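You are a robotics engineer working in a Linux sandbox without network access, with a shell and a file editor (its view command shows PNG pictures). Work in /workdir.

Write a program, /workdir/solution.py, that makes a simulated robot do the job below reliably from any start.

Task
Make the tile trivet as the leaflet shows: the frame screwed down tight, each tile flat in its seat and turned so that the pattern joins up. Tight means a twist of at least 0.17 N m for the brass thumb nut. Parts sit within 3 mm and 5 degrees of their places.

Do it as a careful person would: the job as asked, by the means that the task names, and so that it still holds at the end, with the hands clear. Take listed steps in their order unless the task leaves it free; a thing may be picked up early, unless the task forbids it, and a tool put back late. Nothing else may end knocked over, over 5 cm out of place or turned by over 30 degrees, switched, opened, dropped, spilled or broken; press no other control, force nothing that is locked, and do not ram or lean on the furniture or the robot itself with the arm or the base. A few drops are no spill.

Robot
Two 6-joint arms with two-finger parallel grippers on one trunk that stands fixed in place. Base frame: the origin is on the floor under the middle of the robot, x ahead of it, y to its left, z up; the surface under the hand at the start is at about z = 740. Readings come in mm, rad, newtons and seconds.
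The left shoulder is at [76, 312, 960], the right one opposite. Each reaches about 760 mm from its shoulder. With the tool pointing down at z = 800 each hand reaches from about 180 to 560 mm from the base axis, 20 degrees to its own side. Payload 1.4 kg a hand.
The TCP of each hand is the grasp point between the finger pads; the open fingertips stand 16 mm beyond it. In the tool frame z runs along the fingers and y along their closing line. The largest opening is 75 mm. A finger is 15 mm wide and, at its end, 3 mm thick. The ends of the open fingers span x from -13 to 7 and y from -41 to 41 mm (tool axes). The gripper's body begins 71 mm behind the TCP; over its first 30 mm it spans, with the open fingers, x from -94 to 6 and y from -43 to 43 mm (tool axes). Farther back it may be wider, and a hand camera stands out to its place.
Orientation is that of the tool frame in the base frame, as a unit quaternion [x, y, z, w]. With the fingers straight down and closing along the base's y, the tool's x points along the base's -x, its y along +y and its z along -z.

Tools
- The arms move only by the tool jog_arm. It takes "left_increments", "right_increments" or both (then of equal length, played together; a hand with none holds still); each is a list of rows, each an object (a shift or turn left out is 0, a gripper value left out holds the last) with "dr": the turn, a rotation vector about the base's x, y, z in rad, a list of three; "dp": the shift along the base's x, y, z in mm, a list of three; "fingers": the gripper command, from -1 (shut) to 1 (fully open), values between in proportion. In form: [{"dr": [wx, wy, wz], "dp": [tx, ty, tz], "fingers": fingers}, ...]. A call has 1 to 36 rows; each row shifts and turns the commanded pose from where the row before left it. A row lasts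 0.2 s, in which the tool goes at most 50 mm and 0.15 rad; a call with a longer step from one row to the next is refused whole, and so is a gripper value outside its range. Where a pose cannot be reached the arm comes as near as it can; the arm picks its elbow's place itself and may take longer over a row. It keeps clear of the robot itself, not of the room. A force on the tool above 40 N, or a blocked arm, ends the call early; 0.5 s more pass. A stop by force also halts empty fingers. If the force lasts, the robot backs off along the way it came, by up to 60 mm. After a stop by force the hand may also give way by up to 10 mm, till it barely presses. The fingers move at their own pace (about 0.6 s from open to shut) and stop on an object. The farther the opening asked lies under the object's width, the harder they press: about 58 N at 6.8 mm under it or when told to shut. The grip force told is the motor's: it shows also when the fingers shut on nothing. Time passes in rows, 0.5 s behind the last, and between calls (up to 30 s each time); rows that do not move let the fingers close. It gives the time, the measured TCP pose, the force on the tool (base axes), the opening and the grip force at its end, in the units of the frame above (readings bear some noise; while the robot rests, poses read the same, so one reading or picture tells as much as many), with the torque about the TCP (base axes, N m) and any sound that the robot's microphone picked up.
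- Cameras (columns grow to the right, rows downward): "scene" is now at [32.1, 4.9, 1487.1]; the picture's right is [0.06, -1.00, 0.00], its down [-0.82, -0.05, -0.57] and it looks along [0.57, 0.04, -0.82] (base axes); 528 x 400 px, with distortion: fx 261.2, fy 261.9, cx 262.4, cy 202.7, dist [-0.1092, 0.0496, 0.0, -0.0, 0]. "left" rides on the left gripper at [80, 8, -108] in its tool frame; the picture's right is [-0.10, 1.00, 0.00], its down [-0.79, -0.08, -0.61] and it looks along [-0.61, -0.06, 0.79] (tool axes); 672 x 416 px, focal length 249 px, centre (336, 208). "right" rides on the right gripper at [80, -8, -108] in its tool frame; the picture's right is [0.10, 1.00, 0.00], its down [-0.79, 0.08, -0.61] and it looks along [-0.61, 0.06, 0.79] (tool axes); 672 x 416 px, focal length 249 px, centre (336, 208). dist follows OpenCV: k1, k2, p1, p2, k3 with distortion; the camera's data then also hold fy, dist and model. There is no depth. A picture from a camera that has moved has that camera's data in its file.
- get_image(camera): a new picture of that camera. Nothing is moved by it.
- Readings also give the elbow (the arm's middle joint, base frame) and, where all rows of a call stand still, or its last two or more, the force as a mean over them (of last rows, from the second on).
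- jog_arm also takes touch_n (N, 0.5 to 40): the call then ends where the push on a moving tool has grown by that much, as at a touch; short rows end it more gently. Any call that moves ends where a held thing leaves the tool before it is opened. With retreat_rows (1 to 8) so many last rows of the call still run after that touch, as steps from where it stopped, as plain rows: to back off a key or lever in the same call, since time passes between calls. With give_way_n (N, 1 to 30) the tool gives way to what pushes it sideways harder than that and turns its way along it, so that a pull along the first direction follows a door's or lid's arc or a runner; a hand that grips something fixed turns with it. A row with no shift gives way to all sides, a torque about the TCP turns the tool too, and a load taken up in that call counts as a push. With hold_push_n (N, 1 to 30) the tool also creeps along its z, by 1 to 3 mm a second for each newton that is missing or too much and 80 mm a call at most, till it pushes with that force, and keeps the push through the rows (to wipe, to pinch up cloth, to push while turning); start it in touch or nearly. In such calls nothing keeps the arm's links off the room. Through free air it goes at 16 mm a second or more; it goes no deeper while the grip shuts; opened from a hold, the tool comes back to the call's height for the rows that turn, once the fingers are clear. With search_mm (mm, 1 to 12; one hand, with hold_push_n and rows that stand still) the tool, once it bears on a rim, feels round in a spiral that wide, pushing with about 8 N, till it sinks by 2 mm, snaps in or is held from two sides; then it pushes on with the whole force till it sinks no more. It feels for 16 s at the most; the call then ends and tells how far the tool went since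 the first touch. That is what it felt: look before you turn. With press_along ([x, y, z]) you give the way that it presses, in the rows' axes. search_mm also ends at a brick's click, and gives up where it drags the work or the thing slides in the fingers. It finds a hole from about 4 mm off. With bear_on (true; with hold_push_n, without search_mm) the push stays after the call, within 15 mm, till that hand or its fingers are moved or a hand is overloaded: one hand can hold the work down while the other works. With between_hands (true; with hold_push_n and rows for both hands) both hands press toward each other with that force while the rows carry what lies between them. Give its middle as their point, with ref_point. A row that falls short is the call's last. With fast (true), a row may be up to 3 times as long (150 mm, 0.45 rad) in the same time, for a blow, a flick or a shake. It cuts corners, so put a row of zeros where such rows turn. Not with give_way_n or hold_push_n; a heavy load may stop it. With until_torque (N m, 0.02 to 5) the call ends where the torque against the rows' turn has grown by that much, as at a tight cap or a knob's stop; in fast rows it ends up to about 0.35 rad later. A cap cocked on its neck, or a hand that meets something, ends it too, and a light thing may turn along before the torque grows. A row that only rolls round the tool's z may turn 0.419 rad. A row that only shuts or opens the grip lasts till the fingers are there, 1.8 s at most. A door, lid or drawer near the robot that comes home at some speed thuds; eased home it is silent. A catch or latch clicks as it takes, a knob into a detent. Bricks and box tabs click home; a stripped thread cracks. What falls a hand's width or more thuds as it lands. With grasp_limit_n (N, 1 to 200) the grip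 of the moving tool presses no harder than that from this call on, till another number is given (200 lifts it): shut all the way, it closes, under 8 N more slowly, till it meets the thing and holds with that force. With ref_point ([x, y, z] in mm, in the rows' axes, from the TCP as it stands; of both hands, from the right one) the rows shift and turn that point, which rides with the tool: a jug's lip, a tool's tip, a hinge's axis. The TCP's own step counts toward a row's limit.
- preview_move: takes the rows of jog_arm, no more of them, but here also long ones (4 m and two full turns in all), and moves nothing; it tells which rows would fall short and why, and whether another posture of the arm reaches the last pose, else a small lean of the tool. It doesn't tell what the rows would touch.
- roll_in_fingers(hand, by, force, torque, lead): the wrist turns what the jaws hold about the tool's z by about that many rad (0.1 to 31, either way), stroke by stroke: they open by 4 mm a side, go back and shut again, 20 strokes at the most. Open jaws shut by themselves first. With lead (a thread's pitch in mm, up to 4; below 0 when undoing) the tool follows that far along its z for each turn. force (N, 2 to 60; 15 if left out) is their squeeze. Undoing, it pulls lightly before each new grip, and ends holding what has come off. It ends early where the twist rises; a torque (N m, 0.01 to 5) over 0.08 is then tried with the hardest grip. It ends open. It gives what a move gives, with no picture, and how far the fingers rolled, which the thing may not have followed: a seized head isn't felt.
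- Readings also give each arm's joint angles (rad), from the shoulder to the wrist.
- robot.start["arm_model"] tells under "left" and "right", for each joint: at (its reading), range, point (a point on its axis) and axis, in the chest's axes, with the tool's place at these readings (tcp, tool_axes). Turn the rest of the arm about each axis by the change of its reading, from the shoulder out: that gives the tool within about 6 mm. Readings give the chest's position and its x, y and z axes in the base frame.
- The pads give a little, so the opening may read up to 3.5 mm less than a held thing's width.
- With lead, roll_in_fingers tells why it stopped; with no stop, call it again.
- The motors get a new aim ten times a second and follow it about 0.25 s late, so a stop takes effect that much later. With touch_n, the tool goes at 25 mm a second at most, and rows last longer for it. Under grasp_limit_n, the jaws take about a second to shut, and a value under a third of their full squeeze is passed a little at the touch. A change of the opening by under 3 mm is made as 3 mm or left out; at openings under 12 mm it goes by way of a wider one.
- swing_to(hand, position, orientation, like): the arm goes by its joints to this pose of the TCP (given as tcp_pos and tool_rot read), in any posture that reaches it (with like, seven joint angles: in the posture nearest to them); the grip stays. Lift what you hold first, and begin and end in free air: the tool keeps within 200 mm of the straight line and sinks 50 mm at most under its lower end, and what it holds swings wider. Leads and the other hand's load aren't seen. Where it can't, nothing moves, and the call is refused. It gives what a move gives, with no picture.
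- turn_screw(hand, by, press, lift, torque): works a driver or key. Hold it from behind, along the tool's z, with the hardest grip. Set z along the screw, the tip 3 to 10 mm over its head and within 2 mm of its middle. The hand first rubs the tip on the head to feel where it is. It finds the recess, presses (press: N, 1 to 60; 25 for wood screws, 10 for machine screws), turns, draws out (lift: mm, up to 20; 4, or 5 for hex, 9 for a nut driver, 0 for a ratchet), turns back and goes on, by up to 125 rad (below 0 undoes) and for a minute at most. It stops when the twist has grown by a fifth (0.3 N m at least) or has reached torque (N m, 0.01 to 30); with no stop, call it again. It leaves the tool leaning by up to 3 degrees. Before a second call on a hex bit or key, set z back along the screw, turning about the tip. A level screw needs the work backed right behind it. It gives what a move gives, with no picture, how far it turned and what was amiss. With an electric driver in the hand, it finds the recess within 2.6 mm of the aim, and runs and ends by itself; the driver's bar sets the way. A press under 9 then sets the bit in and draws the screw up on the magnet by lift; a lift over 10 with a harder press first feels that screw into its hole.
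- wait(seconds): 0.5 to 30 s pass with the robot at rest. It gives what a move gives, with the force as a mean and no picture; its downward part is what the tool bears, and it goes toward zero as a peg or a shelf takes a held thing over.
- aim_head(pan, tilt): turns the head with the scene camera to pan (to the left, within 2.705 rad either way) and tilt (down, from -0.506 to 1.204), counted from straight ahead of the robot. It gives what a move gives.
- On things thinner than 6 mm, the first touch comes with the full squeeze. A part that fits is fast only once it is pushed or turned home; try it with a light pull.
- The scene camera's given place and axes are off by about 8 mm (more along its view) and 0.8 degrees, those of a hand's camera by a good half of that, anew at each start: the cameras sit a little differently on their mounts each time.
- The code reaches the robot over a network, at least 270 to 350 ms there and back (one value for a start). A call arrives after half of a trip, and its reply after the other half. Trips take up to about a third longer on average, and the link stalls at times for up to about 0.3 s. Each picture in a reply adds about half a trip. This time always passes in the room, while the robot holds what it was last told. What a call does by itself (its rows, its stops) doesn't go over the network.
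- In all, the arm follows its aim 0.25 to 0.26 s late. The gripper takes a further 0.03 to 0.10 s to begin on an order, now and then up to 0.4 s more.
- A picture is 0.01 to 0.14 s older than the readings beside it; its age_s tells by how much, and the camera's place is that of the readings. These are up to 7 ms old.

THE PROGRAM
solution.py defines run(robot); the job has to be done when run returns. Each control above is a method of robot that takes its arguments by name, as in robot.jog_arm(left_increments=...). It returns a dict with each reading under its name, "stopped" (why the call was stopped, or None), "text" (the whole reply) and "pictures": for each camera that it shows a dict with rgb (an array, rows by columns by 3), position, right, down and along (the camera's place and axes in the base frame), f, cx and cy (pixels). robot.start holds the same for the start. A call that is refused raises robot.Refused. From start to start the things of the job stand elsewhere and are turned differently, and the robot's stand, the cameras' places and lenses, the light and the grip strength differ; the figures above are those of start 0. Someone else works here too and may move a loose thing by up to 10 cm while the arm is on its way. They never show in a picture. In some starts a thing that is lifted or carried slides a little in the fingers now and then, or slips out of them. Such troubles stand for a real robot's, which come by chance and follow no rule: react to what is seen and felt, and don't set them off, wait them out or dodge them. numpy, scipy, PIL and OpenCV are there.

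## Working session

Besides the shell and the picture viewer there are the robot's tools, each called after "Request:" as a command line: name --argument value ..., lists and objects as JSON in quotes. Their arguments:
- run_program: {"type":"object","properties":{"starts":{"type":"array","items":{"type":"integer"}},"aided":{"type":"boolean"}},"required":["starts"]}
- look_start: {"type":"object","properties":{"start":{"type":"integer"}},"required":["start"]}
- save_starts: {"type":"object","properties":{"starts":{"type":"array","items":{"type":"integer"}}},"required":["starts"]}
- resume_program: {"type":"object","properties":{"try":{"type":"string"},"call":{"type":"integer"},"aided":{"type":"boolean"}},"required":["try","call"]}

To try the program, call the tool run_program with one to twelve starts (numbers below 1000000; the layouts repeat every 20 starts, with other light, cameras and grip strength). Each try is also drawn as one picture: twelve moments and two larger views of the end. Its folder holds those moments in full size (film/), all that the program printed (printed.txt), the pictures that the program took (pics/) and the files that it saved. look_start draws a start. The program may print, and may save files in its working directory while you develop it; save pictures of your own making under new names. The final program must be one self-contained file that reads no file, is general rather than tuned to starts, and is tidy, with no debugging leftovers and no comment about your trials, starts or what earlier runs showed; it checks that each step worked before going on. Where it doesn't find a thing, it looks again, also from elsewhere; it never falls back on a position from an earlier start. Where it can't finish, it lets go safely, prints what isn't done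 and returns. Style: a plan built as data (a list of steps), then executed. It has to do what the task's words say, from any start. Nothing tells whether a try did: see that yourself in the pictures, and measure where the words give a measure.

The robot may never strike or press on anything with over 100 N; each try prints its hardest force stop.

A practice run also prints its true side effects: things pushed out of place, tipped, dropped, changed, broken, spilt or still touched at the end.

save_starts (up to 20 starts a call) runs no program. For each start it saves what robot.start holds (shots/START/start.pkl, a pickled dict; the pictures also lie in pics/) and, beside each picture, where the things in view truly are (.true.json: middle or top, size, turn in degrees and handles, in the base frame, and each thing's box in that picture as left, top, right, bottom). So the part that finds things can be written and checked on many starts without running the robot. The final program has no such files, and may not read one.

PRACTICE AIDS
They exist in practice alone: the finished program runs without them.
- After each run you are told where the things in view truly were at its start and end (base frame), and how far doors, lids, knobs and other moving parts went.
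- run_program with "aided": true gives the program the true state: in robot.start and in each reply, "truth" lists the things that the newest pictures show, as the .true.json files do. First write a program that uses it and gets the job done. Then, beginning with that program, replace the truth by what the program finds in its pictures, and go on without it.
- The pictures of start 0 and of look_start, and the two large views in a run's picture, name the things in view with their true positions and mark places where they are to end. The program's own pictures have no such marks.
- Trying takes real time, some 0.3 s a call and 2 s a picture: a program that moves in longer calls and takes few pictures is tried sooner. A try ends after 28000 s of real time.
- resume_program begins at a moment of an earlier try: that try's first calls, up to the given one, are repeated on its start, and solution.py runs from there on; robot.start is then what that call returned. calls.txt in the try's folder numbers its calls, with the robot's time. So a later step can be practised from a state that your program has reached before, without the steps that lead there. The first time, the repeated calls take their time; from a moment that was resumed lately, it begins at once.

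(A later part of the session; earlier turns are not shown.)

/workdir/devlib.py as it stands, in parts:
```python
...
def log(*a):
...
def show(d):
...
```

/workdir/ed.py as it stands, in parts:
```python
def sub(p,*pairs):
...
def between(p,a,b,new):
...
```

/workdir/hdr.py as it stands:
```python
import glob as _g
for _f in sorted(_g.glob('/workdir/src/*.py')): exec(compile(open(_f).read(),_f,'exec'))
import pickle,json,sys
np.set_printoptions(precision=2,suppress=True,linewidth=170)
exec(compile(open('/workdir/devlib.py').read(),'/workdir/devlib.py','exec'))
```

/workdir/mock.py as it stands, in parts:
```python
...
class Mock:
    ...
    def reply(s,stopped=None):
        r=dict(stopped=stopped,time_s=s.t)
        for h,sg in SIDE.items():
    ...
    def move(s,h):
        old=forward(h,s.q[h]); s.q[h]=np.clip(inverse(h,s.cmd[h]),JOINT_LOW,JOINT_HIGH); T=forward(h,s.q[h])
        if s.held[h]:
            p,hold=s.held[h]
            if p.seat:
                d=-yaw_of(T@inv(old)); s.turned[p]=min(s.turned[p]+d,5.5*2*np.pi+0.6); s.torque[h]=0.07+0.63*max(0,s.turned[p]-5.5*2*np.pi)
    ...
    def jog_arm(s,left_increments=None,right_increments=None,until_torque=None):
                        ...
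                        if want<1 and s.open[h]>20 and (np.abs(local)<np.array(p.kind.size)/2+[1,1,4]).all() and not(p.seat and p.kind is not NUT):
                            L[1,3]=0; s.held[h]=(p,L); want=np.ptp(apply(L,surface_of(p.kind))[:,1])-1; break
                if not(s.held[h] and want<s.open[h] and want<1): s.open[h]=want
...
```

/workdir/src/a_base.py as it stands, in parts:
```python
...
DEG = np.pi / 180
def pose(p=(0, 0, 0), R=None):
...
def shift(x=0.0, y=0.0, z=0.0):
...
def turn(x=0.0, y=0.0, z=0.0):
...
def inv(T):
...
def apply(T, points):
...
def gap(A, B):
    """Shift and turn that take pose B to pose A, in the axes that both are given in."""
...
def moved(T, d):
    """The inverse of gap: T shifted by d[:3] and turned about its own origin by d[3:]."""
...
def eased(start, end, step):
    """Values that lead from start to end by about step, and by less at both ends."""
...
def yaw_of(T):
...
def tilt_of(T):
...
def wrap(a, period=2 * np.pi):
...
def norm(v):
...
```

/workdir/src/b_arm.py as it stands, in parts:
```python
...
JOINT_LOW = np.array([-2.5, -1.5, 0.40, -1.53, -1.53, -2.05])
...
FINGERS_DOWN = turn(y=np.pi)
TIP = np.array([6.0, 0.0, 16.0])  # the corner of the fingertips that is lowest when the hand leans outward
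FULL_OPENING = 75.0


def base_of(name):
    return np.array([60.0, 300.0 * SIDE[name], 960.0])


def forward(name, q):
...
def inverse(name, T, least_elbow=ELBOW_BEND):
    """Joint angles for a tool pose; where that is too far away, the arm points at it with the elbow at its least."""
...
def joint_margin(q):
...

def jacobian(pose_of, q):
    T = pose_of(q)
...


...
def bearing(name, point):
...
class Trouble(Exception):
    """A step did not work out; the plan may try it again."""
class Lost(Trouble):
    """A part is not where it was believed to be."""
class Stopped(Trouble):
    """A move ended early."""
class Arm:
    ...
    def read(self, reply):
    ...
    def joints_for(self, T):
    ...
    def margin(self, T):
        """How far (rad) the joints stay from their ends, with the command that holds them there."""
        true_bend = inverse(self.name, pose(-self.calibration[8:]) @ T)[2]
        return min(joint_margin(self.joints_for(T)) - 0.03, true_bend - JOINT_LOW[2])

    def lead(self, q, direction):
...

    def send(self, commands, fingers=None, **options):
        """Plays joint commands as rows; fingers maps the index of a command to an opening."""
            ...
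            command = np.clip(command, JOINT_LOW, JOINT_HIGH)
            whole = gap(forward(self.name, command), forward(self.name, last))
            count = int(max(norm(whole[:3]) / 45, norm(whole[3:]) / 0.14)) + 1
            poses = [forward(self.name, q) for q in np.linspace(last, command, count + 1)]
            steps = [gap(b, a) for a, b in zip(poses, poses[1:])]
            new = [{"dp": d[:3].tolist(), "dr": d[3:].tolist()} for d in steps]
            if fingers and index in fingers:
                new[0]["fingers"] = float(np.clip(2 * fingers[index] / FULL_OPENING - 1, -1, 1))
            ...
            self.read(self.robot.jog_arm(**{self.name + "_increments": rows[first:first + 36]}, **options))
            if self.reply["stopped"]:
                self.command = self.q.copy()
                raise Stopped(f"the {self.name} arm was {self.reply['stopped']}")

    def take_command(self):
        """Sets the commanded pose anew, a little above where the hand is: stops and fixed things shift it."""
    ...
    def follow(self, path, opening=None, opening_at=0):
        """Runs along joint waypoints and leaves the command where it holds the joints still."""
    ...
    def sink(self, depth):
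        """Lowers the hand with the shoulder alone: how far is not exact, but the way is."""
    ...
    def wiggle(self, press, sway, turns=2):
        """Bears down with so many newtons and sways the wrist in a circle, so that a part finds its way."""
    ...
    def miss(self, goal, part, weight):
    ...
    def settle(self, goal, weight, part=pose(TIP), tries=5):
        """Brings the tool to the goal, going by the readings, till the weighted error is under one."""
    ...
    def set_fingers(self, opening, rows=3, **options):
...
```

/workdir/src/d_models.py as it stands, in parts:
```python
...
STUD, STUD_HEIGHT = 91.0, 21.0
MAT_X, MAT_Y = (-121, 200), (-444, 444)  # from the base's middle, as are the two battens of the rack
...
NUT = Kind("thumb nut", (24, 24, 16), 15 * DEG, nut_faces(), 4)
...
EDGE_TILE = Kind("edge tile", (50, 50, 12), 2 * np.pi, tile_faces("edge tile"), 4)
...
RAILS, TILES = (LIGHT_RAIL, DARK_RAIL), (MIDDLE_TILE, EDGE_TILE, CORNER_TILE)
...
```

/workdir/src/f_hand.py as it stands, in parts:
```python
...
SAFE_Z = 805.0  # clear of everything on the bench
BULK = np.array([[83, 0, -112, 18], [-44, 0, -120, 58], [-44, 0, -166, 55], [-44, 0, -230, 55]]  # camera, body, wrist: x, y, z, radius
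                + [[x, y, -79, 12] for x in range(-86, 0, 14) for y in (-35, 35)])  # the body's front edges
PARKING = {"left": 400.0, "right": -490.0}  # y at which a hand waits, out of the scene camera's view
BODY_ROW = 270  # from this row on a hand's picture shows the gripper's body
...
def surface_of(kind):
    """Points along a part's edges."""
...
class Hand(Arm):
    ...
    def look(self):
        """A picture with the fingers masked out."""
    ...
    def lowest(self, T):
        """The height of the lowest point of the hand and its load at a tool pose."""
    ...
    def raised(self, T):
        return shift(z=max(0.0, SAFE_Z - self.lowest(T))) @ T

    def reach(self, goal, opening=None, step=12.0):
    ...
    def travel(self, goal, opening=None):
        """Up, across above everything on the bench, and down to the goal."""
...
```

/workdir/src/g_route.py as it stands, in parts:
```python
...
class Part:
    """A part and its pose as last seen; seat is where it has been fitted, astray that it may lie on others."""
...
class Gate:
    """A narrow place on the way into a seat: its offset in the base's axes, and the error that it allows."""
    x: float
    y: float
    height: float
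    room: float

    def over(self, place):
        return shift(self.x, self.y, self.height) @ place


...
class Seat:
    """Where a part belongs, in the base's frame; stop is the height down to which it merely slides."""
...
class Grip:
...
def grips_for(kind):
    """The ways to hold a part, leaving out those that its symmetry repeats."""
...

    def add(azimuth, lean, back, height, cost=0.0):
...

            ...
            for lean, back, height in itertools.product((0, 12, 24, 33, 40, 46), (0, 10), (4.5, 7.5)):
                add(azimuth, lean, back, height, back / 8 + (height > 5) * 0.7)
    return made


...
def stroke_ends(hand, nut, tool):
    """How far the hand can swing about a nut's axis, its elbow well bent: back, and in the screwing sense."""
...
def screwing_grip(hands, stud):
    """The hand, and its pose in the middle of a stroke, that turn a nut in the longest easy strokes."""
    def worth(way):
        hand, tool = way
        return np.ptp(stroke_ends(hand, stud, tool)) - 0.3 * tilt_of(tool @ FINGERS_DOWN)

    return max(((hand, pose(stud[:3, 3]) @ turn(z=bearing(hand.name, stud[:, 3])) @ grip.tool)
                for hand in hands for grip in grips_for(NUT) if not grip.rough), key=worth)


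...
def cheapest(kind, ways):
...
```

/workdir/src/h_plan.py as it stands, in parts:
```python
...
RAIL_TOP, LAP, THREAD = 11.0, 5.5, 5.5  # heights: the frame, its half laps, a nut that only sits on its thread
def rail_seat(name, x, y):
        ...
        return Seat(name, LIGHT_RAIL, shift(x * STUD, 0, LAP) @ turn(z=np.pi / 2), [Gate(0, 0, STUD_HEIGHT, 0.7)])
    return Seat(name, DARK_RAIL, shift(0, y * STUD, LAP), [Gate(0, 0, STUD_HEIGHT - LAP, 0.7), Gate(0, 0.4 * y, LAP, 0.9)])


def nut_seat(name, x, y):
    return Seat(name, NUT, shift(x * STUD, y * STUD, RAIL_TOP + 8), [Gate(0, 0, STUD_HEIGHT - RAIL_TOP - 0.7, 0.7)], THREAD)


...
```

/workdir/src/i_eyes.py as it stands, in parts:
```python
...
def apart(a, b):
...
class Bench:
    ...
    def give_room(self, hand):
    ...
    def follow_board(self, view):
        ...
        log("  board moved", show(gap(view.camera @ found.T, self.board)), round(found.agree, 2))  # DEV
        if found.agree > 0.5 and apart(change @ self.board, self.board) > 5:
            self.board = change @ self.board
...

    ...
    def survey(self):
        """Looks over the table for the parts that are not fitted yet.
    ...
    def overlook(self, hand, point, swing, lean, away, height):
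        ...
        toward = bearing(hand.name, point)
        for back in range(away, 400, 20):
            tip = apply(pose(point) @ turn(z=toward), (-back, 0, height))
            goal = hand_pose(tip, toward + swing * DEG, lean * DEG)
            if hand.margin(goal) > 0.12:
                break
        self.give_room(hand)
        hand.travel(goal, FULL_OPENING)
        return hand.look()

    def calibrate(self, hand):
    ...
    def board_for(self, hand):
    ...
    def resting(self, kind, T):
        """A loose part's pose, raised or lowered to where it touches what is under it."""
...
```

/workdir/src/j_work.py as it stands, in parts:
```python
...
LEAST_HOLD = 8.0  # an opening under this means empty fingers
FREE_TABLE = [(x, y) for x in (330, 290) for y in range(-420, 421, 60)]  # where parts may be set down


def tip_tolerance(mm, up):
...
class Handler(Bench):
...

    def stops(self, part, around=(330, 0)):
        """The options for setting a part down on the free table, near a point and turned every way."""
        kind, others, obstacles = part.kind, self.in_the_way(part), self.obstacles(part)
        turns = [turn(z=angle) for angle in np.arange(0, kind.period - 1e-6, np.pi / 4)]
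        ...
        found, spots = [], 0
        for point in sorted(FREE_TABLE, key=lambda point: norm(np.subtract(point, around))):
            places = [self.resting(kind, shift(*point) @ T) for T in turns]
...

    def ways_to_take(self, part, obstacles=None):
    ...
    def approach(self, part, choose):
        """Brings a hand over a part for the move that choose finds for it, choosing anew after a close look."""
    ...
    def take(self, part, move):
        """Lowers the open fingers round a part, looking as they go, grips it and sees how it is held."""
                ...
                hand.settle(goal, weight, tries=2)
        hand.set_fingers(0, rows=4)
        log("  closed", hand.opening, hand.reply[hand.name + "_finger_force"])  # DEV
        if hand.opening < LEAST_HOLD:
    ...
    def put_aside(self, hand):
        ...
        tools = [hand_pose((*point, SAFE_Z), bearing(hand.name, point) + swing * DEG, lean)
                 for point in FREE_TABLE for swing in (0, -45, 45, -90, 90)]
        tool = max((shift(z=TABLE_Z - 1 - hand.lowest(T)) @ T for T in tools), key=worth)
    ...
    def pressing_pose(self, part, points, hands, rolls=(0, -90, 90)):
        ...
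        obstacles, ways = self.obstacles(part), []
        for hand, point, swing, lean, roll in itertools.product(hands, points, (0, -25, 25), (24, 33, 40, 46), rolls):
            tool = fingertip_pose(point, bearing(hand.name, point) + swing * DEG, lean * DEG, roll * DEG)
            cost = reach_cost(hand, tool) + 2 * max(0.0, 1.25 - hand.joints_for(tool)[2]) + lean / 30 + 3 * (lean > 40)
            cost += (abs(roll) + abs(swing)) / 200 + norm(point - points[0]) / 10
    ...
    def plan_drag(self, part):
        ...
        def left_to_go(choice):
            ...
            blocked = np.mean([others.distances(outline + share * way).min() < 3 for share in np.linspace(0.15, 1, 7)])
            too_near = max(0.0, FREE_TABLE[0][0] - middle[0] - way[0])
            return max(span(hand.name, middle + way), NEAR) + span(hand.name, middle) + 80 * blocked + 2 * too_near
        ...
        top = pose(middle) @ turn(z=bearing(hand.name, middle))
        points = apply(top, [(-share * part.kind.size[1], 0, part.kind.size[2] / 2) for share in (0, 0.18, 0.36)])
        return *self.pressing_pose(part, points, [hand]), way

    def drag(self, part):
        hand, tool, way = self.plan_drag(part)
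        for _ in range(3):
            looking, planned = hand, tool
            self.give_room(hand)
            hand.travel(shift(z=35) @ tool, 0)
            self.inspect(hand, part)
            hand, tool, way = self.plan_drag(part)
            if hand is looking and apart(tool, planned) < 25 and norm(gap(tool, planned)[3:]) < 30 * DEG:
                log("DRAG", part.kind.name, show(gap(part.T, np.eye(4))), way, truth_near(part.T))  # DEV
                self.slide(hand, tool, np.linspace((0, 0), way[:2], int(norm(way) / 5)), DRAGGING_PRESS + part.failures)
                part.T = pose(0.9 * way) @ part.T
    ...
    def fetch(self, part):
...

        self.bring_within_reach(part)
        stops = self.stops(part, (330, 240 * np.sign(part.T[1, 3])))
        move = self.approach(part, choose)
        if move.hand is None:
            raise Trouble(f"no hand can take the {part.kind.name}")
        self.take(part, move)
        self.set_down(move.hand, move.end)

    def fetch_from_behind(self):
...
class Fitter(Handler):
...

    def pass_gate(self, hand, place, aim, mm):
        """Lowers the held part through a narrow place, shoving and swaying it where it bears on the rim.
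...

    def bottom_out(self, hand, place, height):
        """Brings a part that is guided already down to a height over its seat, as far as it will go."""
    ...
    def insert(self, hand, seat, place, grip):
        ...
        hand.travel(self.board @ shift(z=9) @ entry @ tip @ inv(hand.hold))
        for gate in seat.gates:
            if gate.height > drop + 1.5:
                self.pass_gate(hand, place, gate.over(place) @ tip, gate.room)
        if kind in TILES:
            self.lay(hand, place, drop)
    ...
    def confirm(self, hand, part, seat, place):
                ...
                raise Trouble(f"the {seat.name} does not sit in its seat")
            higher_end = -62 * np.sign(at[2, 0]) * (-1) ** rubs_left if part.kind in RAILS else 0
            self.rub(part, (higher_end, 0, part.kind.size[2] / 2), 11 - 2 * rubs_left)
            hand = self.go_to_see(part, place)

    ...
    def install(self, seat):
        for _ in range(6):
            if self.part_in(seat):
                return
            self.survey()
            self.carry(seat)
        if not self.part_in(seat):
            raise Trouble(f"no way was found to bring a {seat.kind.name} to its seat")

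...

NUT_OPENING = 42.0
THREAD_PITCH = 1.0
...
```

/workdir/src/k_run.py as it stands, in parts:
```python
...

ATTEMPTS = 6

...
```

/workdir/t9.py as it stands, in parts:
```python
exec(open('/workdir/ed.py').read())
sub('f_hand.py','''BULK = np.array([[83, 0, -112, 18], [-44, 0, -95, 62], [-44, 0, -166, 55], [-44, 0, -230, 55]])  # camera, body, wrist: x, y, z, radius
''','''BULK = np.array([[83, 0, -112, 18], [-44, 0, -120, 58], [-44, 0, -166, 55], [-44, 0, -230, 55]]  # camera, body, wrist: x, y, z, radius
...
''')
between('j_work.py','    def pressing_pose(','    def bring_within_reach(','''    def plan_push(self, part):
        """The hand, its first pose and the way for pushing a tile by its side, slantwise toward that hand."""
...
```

```bash
cd /workdir
cat > /tmp/ed1.py <<'EOF'
exec(open('/workdir/ed.py').read())
# ---- the stand
sub('f_hand.py','''BULK = np.array([[83, 0, -112, 18], [-44, 0, -120, 58], [-44, 0, -166, 55], [-44, 0, -230, 55]]  # camera, body, wrist: x, y, z, radius
                + [[x, y, -79, 12] for x in range(-86, 0, 14) for y in (-35, 35)])  # the body's front edges
''','')
sub('b_arm.py','''FULL_OPENING = 75.0
''','''FULL_OPENING = 75.0
BULK = np.array([[83, 0, -112, 18], [-44, 0, -120, 58], [-44, 0, -166, 55], [-44, 0, -230, 55]]  # camera, body, wrist: x, y, z, radius
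                + [[x, y, -79, 12] for x in range(-86, 0, 14) for y in (-35, 35)])  # the body's front edges
STAND = np.array([160.0, 440.0, 845.0])  # the robot's own stand: its front, its ends, its top
STAND_ROOM, FOOT_RADIUS = 22.0, 58.0
''','''def jacobian(pose_of, q):''','''def room_from_stand(name, q):
    """How much farther than it must the hand stays from the robot's stand and the feet of its arms."""
    points = apply(forward(name, q), BULK[:, :3])
    points[:, 1] = np.abs(points[:, 1])
    beyond, beside = points - STAND, points - base_of("left")
    beside[:, 2] = np.maximum(beside[:, 2] - 30, 0)
    to_stand = np.linalg.norm(np.maximum(beyond, 0), axis=1) + np.minimum(beyond.max(1), 0)
    return float((np.minimum(to_stand, np.linalg.norm(beside, axis=1) - FOOT_RADIUS) - BULK[:, 3]).min()) - STAND_ROOM


def jacobian(pose_of, q):''','''        """How far (rad) the joints stay from their ends, with the command that holds them there."""
        true_bend = inverse(self.name, pose(-self.calibration[8:]) @ T)[2]
        return min(joint_margin(self.joints_for(T)) - 0.03, true_bend - JOINT_LOW[2])
''','''        """How far (rad) the joints stay from their ends; nearness to the robot's stand counts likewise."""
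        q, true_bend = self.joints_for(T), inverse(self.name, pose(-self.calibration[8:]) @ T)[2]
        return min(joint_margin(q) - 0.03, true_bend - JOINT_LOW[2], room_from_stand(self.name, q) / 70)
''','''            whole = gap(forward(self.name, command), forward(self.name, last))
            count = int(max(norm(whole[:3]) / 45, norm(whole[3:]) / 0.14)) + 1
            poses = [forward(self.name, q) for q in np.linspace(last, command, count + 1)]
            steps = [gap(b, a) for a, b in zip(poses, poses[1:])]
            new = [{"dp": d[:3].tolist(), "dr": d[3:].tolist()} for d in steps]
''','''            new = self.rows_between(last, command)
''','''    def send(self, commands, fingers=None, **options):''','''    def rows_between(self, first, last):
        """As few rows as lead from one joint command to another."""
        for count in itertools.count(2):
            poses = [forward(self.name, q) for q in np.linspace(first, last, count)]
            steps = [gap(b, a) for a, b in zip(poses, poses[1:])]
            if all(norm(d[:3]) < 45 and norm(d[3:]) < 0.14 for d in steps):
                return [{"dp": d[:3].tolist(), "dr": d[3:].tolist()} for d in steps]

    def send(self, commands, fingers=None, **options):''','''            if self.reply["stopped"]:
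                self.command = self.q.copy()
                raise Stopped(f"the {self.name} arm was {self.reply['stopped']}")
''','''            if self.reply["stopped"] or "out of reach" in self.reply["text"]:
                self.command = self.q.copy()
                raise Stopped(f"the {self.name} arm was {self.reply['stopped'] or 'out of reach'}")
''')
sub('f_hand.py','''        return shift(z=max(0.0, SAFE_Z - self.lowest(T))) @ T
''','''        """A tool pose lifted till the hand is clear of the bench and, if that helps, of the robot's stand."""
        T = shift(z=max(0.0, SAFE_Z - self.lowest(T))) @ T
        higher = (shift(z=lift) @ T for lift in range(0, 130, 6))
        return next((lifted for lifted in higher if room_from_stand(self.name, self.joints_for(lifted)) > -4), T)
''')
sub('i_eyes.py','''        for back in range(away, 400, 20):
            tip = apply(pose(point) @ turn(z=toward), (-back, 0, height))
''','''        for back in sorted(range(away - 200, away + 340, 20), key=lambda back: abs(back - away - 5)):
            tip = apply(pose(point) @ turn(z=toward), (-back, 0, height))
''','''            if hand.margin(goal) > 0.12:
                break
        self.give_room(hand)
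''','''            if hand.margin(goal) > 0.12:
                break
        else:
            raise Trouble(f"the {hand.name} hand finds no place to look from")
        self.give_room(hand)
''','''apart(change @ self.board, self.board) > 5:''','''apart(change @ self.board, self.board) > 3:''')
# ---- free table
sub('j_work.py','''FREE_TABLE = [(x, y) for x in (330, 290) for y in range(-420, 421, 60)]  # where parts may be set down
''','''FREE_X = np.array([MAT_X[0] - 68, MAT_X[0] - 105])  # where parts may be set down, from the base's middle
''','''    def stops(self, part, around=(330, 0)):
        """The options for setting a part down on the free table, near a point and turned every way."""
''','''    def free_table(self):
        return [(x, y) for x in self.board[0, 3] + FREE_X for y in range(-420, 421, 60)]

    def stops(self, part, y=0):
        """The options for setting a part down on the free table, near a y and turned every way."""
''','''        for point in sorted(FREE_TABLE, key=lambda point: norm(np.subtract(point, around))):''',
'''        for point in sorted(self.free_table(), key=lambda point: abs(point[1] - y) - point[0]):''',
'''for point in FREE_TABLE for swing''','''for point in self.free_table() for swing''',
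'''max(0.0, FREE_TABLE[0][0] - middle[0] - way[0])''','''max(0.0, self.board[0, 3] + FREE_X[0] - middle[0] - way[0])''',
'''        hand.set_fingers(0, rows=4)
        log("  closed"''','''        if norm(gap(hand.tool @ pose(TIP), goal @ pose(TIP))[:3]) > 9:
            raise Trouble(f"the fingers do not get to the {part.kind.name}")
        hand.set_fingers(0, rows=4)
        log("  closed"''',
'''(0, -25, 25), (24, 33, 40, 46), rolls):''','''(0, -25, 25), (24, 33, 40, 46, 4), rolls):''',
'''lean / 30 + 3 * (lean > 40)''','''lean / 30 + 3 * (not 20 < lean <= 40)''',
'''        points = apply(top, [(-share * part.kind.size[1], 0, part.kind.size[2] / 2) for share in (0, 0.18, 0.36)])
''','''        shares = (0.2, 0, -0.18, -0.36) if part.kind is NUT else (0, -0.18, -0.36)  # a nut pulled by its near side falls over
        points = apply(top, [(share * part.kind.size[1], 0, part.kind.size[2] / 2) for share in shares])
''','''        self.bring_within_reach(part)
        stops = self.stops(part, (330, 240 * np.sign(part.T[1, 3])))
        move = self.approach(part, choose)
        if move.hand is None:
            raise Trouble(f"no hand can take the {part.kind.name}")
        self.take(part, move)
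        self.set_down(move.hand, move.end)
''','''        for _ in range(3):
            self.bring_within_reach(part)
            stops = self.stops(part, 240 * np.sign(part.T[1, 3]))
            move = self.approach(part, choose)
            if move.hand:
                self.take(part, move)
                return self.set_down(move.hand, move.end)
        raise Trouble(f"no hand can take the {part.kind.name}")
''')
# ---- gates
sub('g_route.py','''    """A narrow place on the way into a seat: its offset in the base's axes, and the error that it allows."""
    x: float
    y: float
    height: float
    room: float
''','''    """A narrow place on the way into a seat: its offset in the base's axes, and the error that it allows."""
    x: float
    y: float
    height: float
    room: float
    depth: float = 2.1  # so far under it a part has passed
    tries: tuple = (0, 0, 0)  # how much farther from the camera to aim, try by try
''')
sub('h_plan.py','''Gate(0, 0.4 * y, LAP, 0.9)]''','''Gate(0, 0.4 * y, LAP, 0.9, 1.2, (0, 0))]''',
'''    return Seat(name, NUT, shift(x * STUD, y * STUD, RAIL_TOP + 8), [Gate(0, 0, STUD_HEIGHT - RAIL_TOP - 0.7, 0.7)], THREAD)
''','''    """A nut's distance from the camera is the least sure, so it is also tried nearer and farther."""
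    gate = Gate(0, 0, STUD_HEIGHT - RAIL_TOP - 0.7, 0.7, tries=(0, 2.2, -2.2, 4.4, -4.4))
    return Seat(name, NUT, shift(x * STUD, y * STUD, RAIL_TOP + 8), [gate], THREAD)
''')
between('j_work.py','    def pass_gate(','    def bottom_out(','''    def pass_gate(self, hand, place, gate, tip):
        """Lowers the held part through a narrow place, shoving and swaying it where it bears on the rim; tells whether it is through."""
        kind, aim = hand.held.kind, gate.over(place) @ tip
        level = height_over(kind, inv(place) @ aim)

        def ray_to(at):
            return at[:3, 3] - apply(inv(self.board_for(hand) @ place), (hand.tool @ hand.mount)[:3, 3])

        def through(at):
            ray = ray_to(at)
            too_far = (kind is NUT) * (at[:2, 3] @ ray[:2]) / (ray[:2] @ ray[:2])
            return height_over(kind, at) - too_far * ray[2] / 2 < level - gate.depth and apart(place @ at, goal) < 5

        for count, farther in enumerate(gate.tries):
            if count:
                hand.sink(-7)
            away = place[:2, :2] @ ray_to(inv(place) @ aim)[:2]
            goal = shift(*(farther * away / norm(away))) @ aim
            at = self.line_up(hand, place, goal, gate.room, through)
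            if through(at):
                return True
            hand.sink(height_over(kind, at) - level + (6 if kind is NUT else 4.5))
            for shove, sway in (4, 0), (0, 2), (6, 0), (0, 4), (0, 0):
                _, at = self.sight(hand, place)
                if through(at):
                    return True
                way = (goal - place @ at)[:2, 3]
                if norm(way) > 3.5:
                    break
                if sway:
                    log("  wiggle")  # DEV
                    hand.wiggle(1.5, sway)
                elif shove and norm(way) > 0.3:
                    log("  shove", way)  # DEV
                    hand.reach(hand.board @ shift(*(shove * way / norm(way)), -5) @ goal @ inv(hand.hold), step=2)
            log("  not in")  # DEV
        return False

''')
sub('j_work.py','''        for gate in seat.gates:
            if gate.height > drop + 1.5:
                self.pass_gate(hand, place, gate.over(place) @ tip, gate.room)
''','''        for gate in seat.gates:  # past its first gate a part cannot stray any more, and may be rubbed in
            if gate.height > drop + 1.5 and not self.pass_gate(hand, place, gate, tip) and gate is seat.gates[0]:
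                raise Trouble(f"the {kind.name} does not go in")
''','''            higher_end = -62 * np.sign(at[2, 0]) * (-1) ** rubs_left if part.kind in RAILS else 0
            self.rub(part, (higher_end, 0, part.kind.size[2] / 2), 11 - 2 * rubs_left)
''','''            higher = (-62 * np.sign(at[2, 0]) * (-1) ** rubs_left, np.clip(100 * at[2, 1], -6, 6)) if part.kind in RAILS else (0, 0)
            self.rub(part, (*higher, part.kind.size[2] / 2), 11 - 2 * rubs_left)
''','''        for _ in range(6):
            if self.part_in(seat):
                return
            self.survey()
            self.carry(seat)
        if not self.part_in(seat):
''','''        for _ in range(6):
            self.survey()
            if self.part_in(seat):
                return
            self.carry(seat)
        if not self.part_in(seat):
''')
s=open('/workdir/src/j_work.py').read()
i=s.index('NUT_OPENING = 42.0')
s=s[:i]+'''NUT_OPENING, SOUND_GRIP = 42.0, 21.0
THREAD_PITCH = 1.0
FEELING_TURN = 18 * DEG
TIGHT = 0.2  # N m beyond the friction of the arm and the thread


class Assembler(Fitter):
    """Also screws the nuts down."""

    def nut_height(self, hand, part):
        """How far a nut stands above the frame: reckoned from its turns, and corrected by a look.

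        From low down the base's distance is unsure, so later looks from there change its pose only a little.
        """
        seat, before = part.seat, hand.board
        place = self.board @ seat.T
        height = part.T[2, 3] - place[2, 3]
        at, agree = self.see_seated(hand, hand.look(), part, seat.T, height)
        if agree < 0.25:
            part.seat, part.astray = None, True
            raise Lost("a thumb nut is not on its stud")
        if before is not None:
            change = np.clip(0.35 * gap(hand.board @ seat.T, before @ seat.T), -0.6, 0.6)
            hand.board = moved(before @ seat.T, change) @ inv(seat.T)
        height = max(height + 0.6 * agree * (at[2, 3] - height), -0.5)
        part.T = shift(z=height) @ place
        return height

    def stroke(self, hand, axis, angle, idle):
        """Grips a nut and turns it, first a short way to feel its twist; gives that, and the angle made."""
        hand.set_fingers(0, rows=1)
        if hand.opening < SOUND_GRIP:
            log("  rim", hand.opening)  # DEV
            raise Stopped("the fingers caught the nut by its rim")
        start, friction = hand.tool, min(np.median(idle or [0.1]), 0.15)
        twist = hand.twist(axis, start, 0, -FEELING_TURN) - friction
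        idle.append(twist + friction)
        log("  felt", round(twist + friction, 2), round(twist, 2), hand.reply[hand.name + "_contact_force"], hand.opening)  # DEV
        if twist < TIGHT / 2:
            hand.twist(axis, start, -FEELING_TURN, angle, until_torque=min(TIGHT + 0.03 - twist, 0.22))
        elif twist < TIGHT + 0.04:
            twist = max(twist, hand.twist(axis, start, -FEELING_TURN, -1.7 * FEELING_TURN) - friction)
            log("     then", round(twist, 2))  # DEV
        hand.send([hand.q])
        return twist, angle / 2 + wrap(yaw_of(hand.tool @ inv(start)) - angle / 2)

    def tighten(self, seat):
        """Screws a nut down stroke by stroke, till it stands on the frame and its twist is felt twice."""
        self.install(seat)
        part = self.part_in(seat)
        hand, tool = screwing_grip(self.hands, self.board @ seat.T)
        back, fore = stroke_ends(hand, self.board @ seat.T, tool)
        middle, idle, tight = inv(self.board @ seat.T) @ tool, [], 0
        log("TIGHTEN", seat.name, hand.name, round(back / DEG), round(fore / DEG), "lean", round(tilt_of(tool @ FINGERS_DOWN) / DEG))  # DEV

        def grip_at(angle):
            return self.board_for(hand) @ inv(self.board) @ pose(part.T[:3, 3], (self.board @ seat.T)[:3, :3]) @ turn(z=angle) @ middle

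        def come_down():
            hand.travel(shift(z=16) @ grip_at(back), NUT_OPENING)
            self.nut_height(hand, part)
            hand.reach(grip_at(back), step=6)

        def rise():
            hand.set_fingers(NUT_OPENING, rows=2)
            hand.reach(shift(z=22) @ hand.tool, step=7)
            hand.take_command()

        self.give_room(hand)
        come_down()
        for _ in range(int(12 * 2 * np.pi / (back - fore)) + 12):
            height, turned = self.nut_height(hand, part), None
            hand.settle(grip_at(back), tip_tolerance(2.5, 1.8), tries=3)
            log("  tip off", show(gap(hand.tool @ pose(TIP), grip_at(back) @ pose(TIP))))  # DEV
            if hand.miss(grip_at(back), pose(TIP), tip_tolerance(3.5, 2.8)) < 1.2:
                with contextlib.suppress(Stopped):
                    twist, turned = self.stroke(hand, hand.board @ seat.T, fore - back, idle)
            if turned is None:
                rise()
                come_down()
                continue
            log("  turned", round(turned / DEG), "height", round(height, 1))  # DEV
            tight = tight + (twist >= TIGHT) if twist >= TIGHT / 2 and height < 3 else 0
            if tight == 2:
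                return rise()
            part.T = shift(z=THREAD_PITCH * turned / (2 * np.pi)) @ part.T
            hand.set_fingers(NUT_OPENING, rows=2)
            hand.follow([hand.joints_for(grip_at(angle)) for angle in eased(back + turned, back, 0.125)])
            hand.command += 0.6 * (hand.q - hand.command)
        raise Trouble(f"the {seat.name} does not come tight")
'''
open('/workdir/src/j_work.py','w').write(s)
sub('g_route.py','''    """The hand, and its pose in the middle of a stroke, that turn a nut in the longest easy strokes."""
''','''    """The hand, and its pose in the middle of a stroke, that turn a nut in the longest easy strokes.

    Leaning fingers hold best a little beyond the nut's middle.
    """
''','''    return max(((hand, pose(stud[:3, 3]) @ turn(z=bearing(hand.name, stud[:, 3])) @ grip.tool)
                for hand in hands for grip in grips_for(NUT) if not grip.rough), key=worth)
''','''    tools = [shift(x=2 * tilt_of(grip.tool @ FINGERS_DOWN)) @ grip.tool for grip in grips_for(NUT) if not grip.rough]
    return max(((hand, pose(stud[:3, 3]) @ turn(z=bearing(hand.name, stud[:, 3])) @ tool) for hand in hands for tool in tools), key=worth)
''')
sub('k_run.py','ATTEMPTS = 6','ATTEMPTS = 8')
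EOF
python3 /tmp/ed1.py && sed -i "s/r=dict(stopped=stopped,time_s=s.t)/r=dict(stopped=stopped,time_s=s.t,text='')/" mock.py && grep -n "FREE_TABLE" src/*.py; cat ed.py
```

```text
def sub(p,*pairs):
    p='/workdir/src/'+p; s=open(p).read()
    for a,b in zip(pairs[::2],pairs[1::2]):
        assert s.count(a)==1,(p,a,s.count(a))
        s=s.replace(a,b)
    open(p,'w').write(s)
def between(p,a,b,new):
    p='/workdir/src/'+p; s=open(p).read(); i=s.index(a); j=s.index(b,i) if b else len(s)
    open(p,'w').write(s[:i]+new+s[j:])
```

```bash
cd /workdir && python3 - <<'EOF'
s=open('mock.py').read()
s=s.replace("want=np.ptp(apply(L,surface_of(p.kind))[:,1])-1; break","want=np.ptp(apply(L,surface_of(p.kind))[:,1])-.4; break")
s=s.replace("        if s.held[h]:\n            p,hold=s.held[h]\n            if p.seat:","        if room_from_stand(h,s.q[h])<-6: log('MOCK stand',round(room_from_stand(h,s.q[h])))\n        if s.held[h]:\n            p,hold=s.held[h]\n            if p.seat:")
open('mock.py','w').write(s)
EOF
export OMP_NUM_THREADS=1 OPENBLAS_NUM_THREADS=1
(python3 mock.py 6 > mock6.out 2>&1; python3 mock.py 11 > mock11.out 2>&1) & (python3 mock.py 12 > mock12.out 2>&1; python3 mock.py 1 > mock1.out 2>&1); wait; tail -n 3 mock6.out mock11.out mock12.out mock1.out; grep -h "MOCK\|TROUBLE" mock/{6,11,12,1}/log.txt | head -30
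```

```text
==> mock6.out <==
The trivet is made.
calls 919 time 1961.5000000002146 cpu 115
6 seated 17 tight 4

==> mock11.out <==
The trivet is made.
calls 971 time 2110.300000000201 cpu 129
11 seated 17 tight 4

==> mock12.out <==
The trivet is made.
calls 972 time 2088.5000000002105 cpu 133
12 seated 17 tight 4

==> mock1.out <==
The trivet is made.
calls 1001 time 2167.1000000001713 cpu 130
1 seated 17 tight 4
```

```bash
cd /workdir && cat > t10.py <<'EOF'
exec(open('/workdir/hdr.py').read())
class R: start=pickle.load(open('shots/0/start.pkl','rb'))
job=Assembler(R); job.board=shift(533,25,757)
for kind in (EDGE_TILE,NUT):
    print(kind.name)
    for x in (190,210,230,250,270,290,310):
        row=[]
        for y in range(-600,561,80):
            worst=0
            for yaw in (0,22,45,67) if kind is not NUT else (0,):
                p=Part(kind,job.resting(kind,shift(x,y)@turn(z=yaw*DEG))); job.parts=[p]
                worst=max(worst,cheapest(kind,job.ways_to_take(p)))
            if not np.isfinite(worst):
                try: job.plan_drag(p); row.append('  d ')
                except Trouble: row.append('  X ')
            else: row.append('%4.1f'%worst)
        print(x,' '.join(row))
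EOF
export OMP_NUM_THREADS=1 OPENBLAS_NUM_THREADS=1; time python3 t10.py; grep -h "TAKE" mock/12/log.txt | cut -c1-120 | head -40
```

```text
edge tile
190  0.0  0.3   X    X    X    X    X    X    X    X    X    X    X    X   0.5
210  0.0  0.1   d    X    X    X    X    X    X    X    X    X    X    d   0.1
230  0.0  0.1  2.8   X    X   2.8  2.7  2.7  2.7  2.7  2.8   X    X   2.8  0.1
250  0.0  0.1  0.2  2.8  2.8  0.8  0.8  0.8  0.8  0.8  0.8  2.8  2.8  0.3  0.1
270  0.0  0.1  0.1  0.3  0.3  0.3  0.3  0.3  0.3  0.3  0.3  0.3  0.3  0.1  0.1
290  0.0  0.1  0.1  0.2  0.2  0.2  0.1  0.1  0.1  0.1  0.2  0.2  0.2  0.1  0.1
310  0.0  0.0  0.1  0.1  0.1  0.1  0.0  0.0  0.0  0.0  0.1  0.1  0.1  0.1  0.0
thumb nut
190  0.0  0.1  1.0  1.0  1.0  1.0  1.0  1.0  1.0  1.0  1.0  1.0  1.0  1.0  0.1
210  0.0  0.0  1.0  1.0  1.0  1.0  1.0  1.0  1.0  1.0  1.0  1.0  1.0  1.0  0.0
230  0.0  0.0  0.8  1.0  1.0  1.0  1.0  1.0  1.0  1.0  1.0  1.0  1.0  0.8  0.0
250  0.0  0.0  0.0  0.1  0.1  0.1  0.0  0.0  0.0  0.0  0.1  0.1  0.1  0.0  0.0
270  0.0  0.0  0.0  0.0  0.1  0.0  0.0  0.0  0.0  0.0  0.0  0.1  0.0  0.0  0.0
290  0.0  0.0  0.0  0.0  0.0  0.0  0.0  0.0  0.0  0.0  0.0  0.0  0.0  0.0  0.0
310  0.0  0.0  0.0  0.0  0.0  0.0  0.0  0.0  0.0  0.0  0.0  0.0  0.0  0.0  0.0
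  40    85 TAKE light rail left lean44 side0 az0 tip[-27.1   0.   -2.9] final cost8.0
  59   121 TAKE light rail right lean22 side0 az0 tip[-30.1   0.   -2.9] final cost3.5
  82   165 TAKE dark rail right lean10 side0 az0 tip[-31.7   0.   -2.9] to [307.1   0. ] cost6.7
  97   197 TAKE dark rail left lean10 side0 az-90 tip[-31.7   0.   -2.9] final cost3.3
 125   249 TAKE dark rail right lean22 side0 az0 tip[-30.1   0.   -2.9] final cost3.5
 153   295 TAKE thumb nut left lean48 side0 az-30 tip[ 0.   0.  -2.5] final cost5.8
 313   656 TAKE thumb nut right lean40 side0 az-30 tip[-0.7  0.  -2.5] final cost4.4
 525  1080 TAKE thumb nut right lean33 side0 az0 tip[-1.6  0.  -2.5] final cost3.9
 632  1363 TAKE thumb nut right lean40 side0 az0 tip[-0.7  0.  -2.5] final cost4.3
 740  1648 TAKE middle tile left lean24 side0 az30 tip[-2.8  0.  -1.5] final cost3.3
 758  1681 TAKE edge tile left lean33 side0 az0 tip[-1.6  0.  -1.5] final cost3.7
 780  1720 TAKE edge tile left lean12 side0 az30 tip[ 4.4 -0.  -1.5] final cost3.1
 804  1762 TAKE edge tile left lean40 side0 az0 tip[-0.7  0.  -1.5] final cost4.5
 828  1804 TAKE edge tile left lean24 side0 az-30 tip[ 2.8 -0.  -1.5] final cost3.3
 852  1843 TAKE corner tile left lean24 side0 az-90 tip[-2.8  0.   1.5] final cost7.6
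 872  1881 TAKE corner tile left lean12 side0 az90 tip[ 0.   4.4 -1.5] to [344.1 -60. ] cost11.4
 887  1915 TAKE corner tile left lean33 side0 az-135 tip[-0.  -1.6  1.5] final cost8.2
 909  1960 TAKE corner tile left lean46 side0 az30 tip[0.  0.  1.5] final cost8.9
 929  1997 TAKE corner tile left lean46 side0 az30 tip[ 0.   0.  -1.5] to [344.1 -60. ] cost13.3
 944  2031 TAKE corner tile left lean12 side0 az-135 tip[ 4.4 -0.   1.5] final cost7.1
real	0m56.023s
user	0m55.858s
sys	0m0.076s
```

```bash
cd /workdir && python3 - <<'EOF'
exec(open('/workdir/ed.py').read())
sub('g_route.py','''                add(azimuth, lean, back, height, back / 8 + (height > 5) * 0.7)
''','''                add(azimuth, lean, back, height, back / 8 + (height > 5) * 0.7)
            add(azimuth, -20, 0, 8, 3)  # for a tile close before the robot's stand
''')
EOF
sed -i 's/for kind in (EDGE_TILE,NUT):/for kind in (EDGE_TILE,):/; s/(190,210,230,250,270,290,310)/(190,200,210,220,230)/' t10.py; export OMP_NUM_THREADS=1 OPENBLAS_NUM_THREADS=1; time python3 t10.py
```

```text
edge tile
190  0.0  0.3  5.6   X    X    X    X    X    X    X    X    X    X   5.6  0.5
200  0.0  0.2  5.5  6.7  6.8  5.5  5.5  5.6  5.6  5.5  5.5  6.8  6.7  5.5  0.2
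210  0.0  0.1  5.3  5.3  5.3  5.3  5.3  5.3  5.3  5.3  5.3  5.3  5.3  5.3  0.1
220  0.0  0.1  4.9  4.9  4.9  4.9  5.0  5.0  5.0  5.0  4.9  4.9  4.9  4.9  0.1
230  0.0  0.1  2.8  4.6  4.7  2.8  2.7  2.7  2.7  2.7  2.8  4.7  4.6  2.8  0.1
real	0m13.815s
user	0m13.746s
sys	0m0.064s
```

```bash
cd /workdir && cp -r src src_bak8 && python3 build.py dev && wc -l solution.py src/*.py && python3 -c "import ast;ast.parse(open('solution.py').read())" && ls
```

```text
2495 lines
  2495 solution.py
    88 src/a_base.py
   310 src/b_arm.py
   375 src/c_render.py
   120 src/d_models.py
    89 src/e_spot.py
   124 src/f_hand.py
   237 src/g_route.py
    35 src/h_plan.py
   383 src/i_eyes.py
   604 src/j_work.py
    50 src/k_run.py
  4910 total
build.py
bun.pkl
bun.py
bun2.py
bun3.py
bunlib.py
cal1.pkl
calF.pkl
calib.py
cand.py
cmp.py
devlib.py
e1.py
e2.py
e3.py
e4.py
e5.py
e6.py
e7.py
ed.py
ex1.py
ex2.py
ex3.py
ex4.py
ex5.py
exlib.py
hdr.py
id.py
ins.py
kfit.py
kin.py
kin0.py
lag.py
mm.py
mock
mock.py
mock1.out
mock11.out
mock12.out
mock6.out
models0.py
mont.py
mv.py
nutcal.py
nutd.pkl
nutset.pkl
nutset.py
o1.txt
o2.txt
off.py
ov.py
pics
runs
shots
solution.py
src
src_bak5
src_bak6
src_bak7
src_bak8
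start0
t.py
t10.py
t11.py
t2.py
t3.py
t4.py
t5.py
t6.py
t7.py
t8.py
t9.py
tb.py
tr.py
v
walls.py
zoom.py
zz.py
```

```bash
cd /workdir && export OMP_NUM_THREADS=1 OPENBLAS_NUM_THREADS=1 && (timeout 500 python3 mock.py 2 > mock2.out 2>&1 & timeout 500 python3 mock.py 16 > mock16.out 2>&1; wait); tail -n 5 mock2.out mock16.out
```

```text
==> mock2.out <==
The trivet is made.
calls 936 time 2013.4000000002247 cpu 112
2 seated 17 tight 4

==> mock16.out <==
The trivet is made.
calls 959 time 2049.600000000227 cpu 104
16 seated 17 tight 4
```

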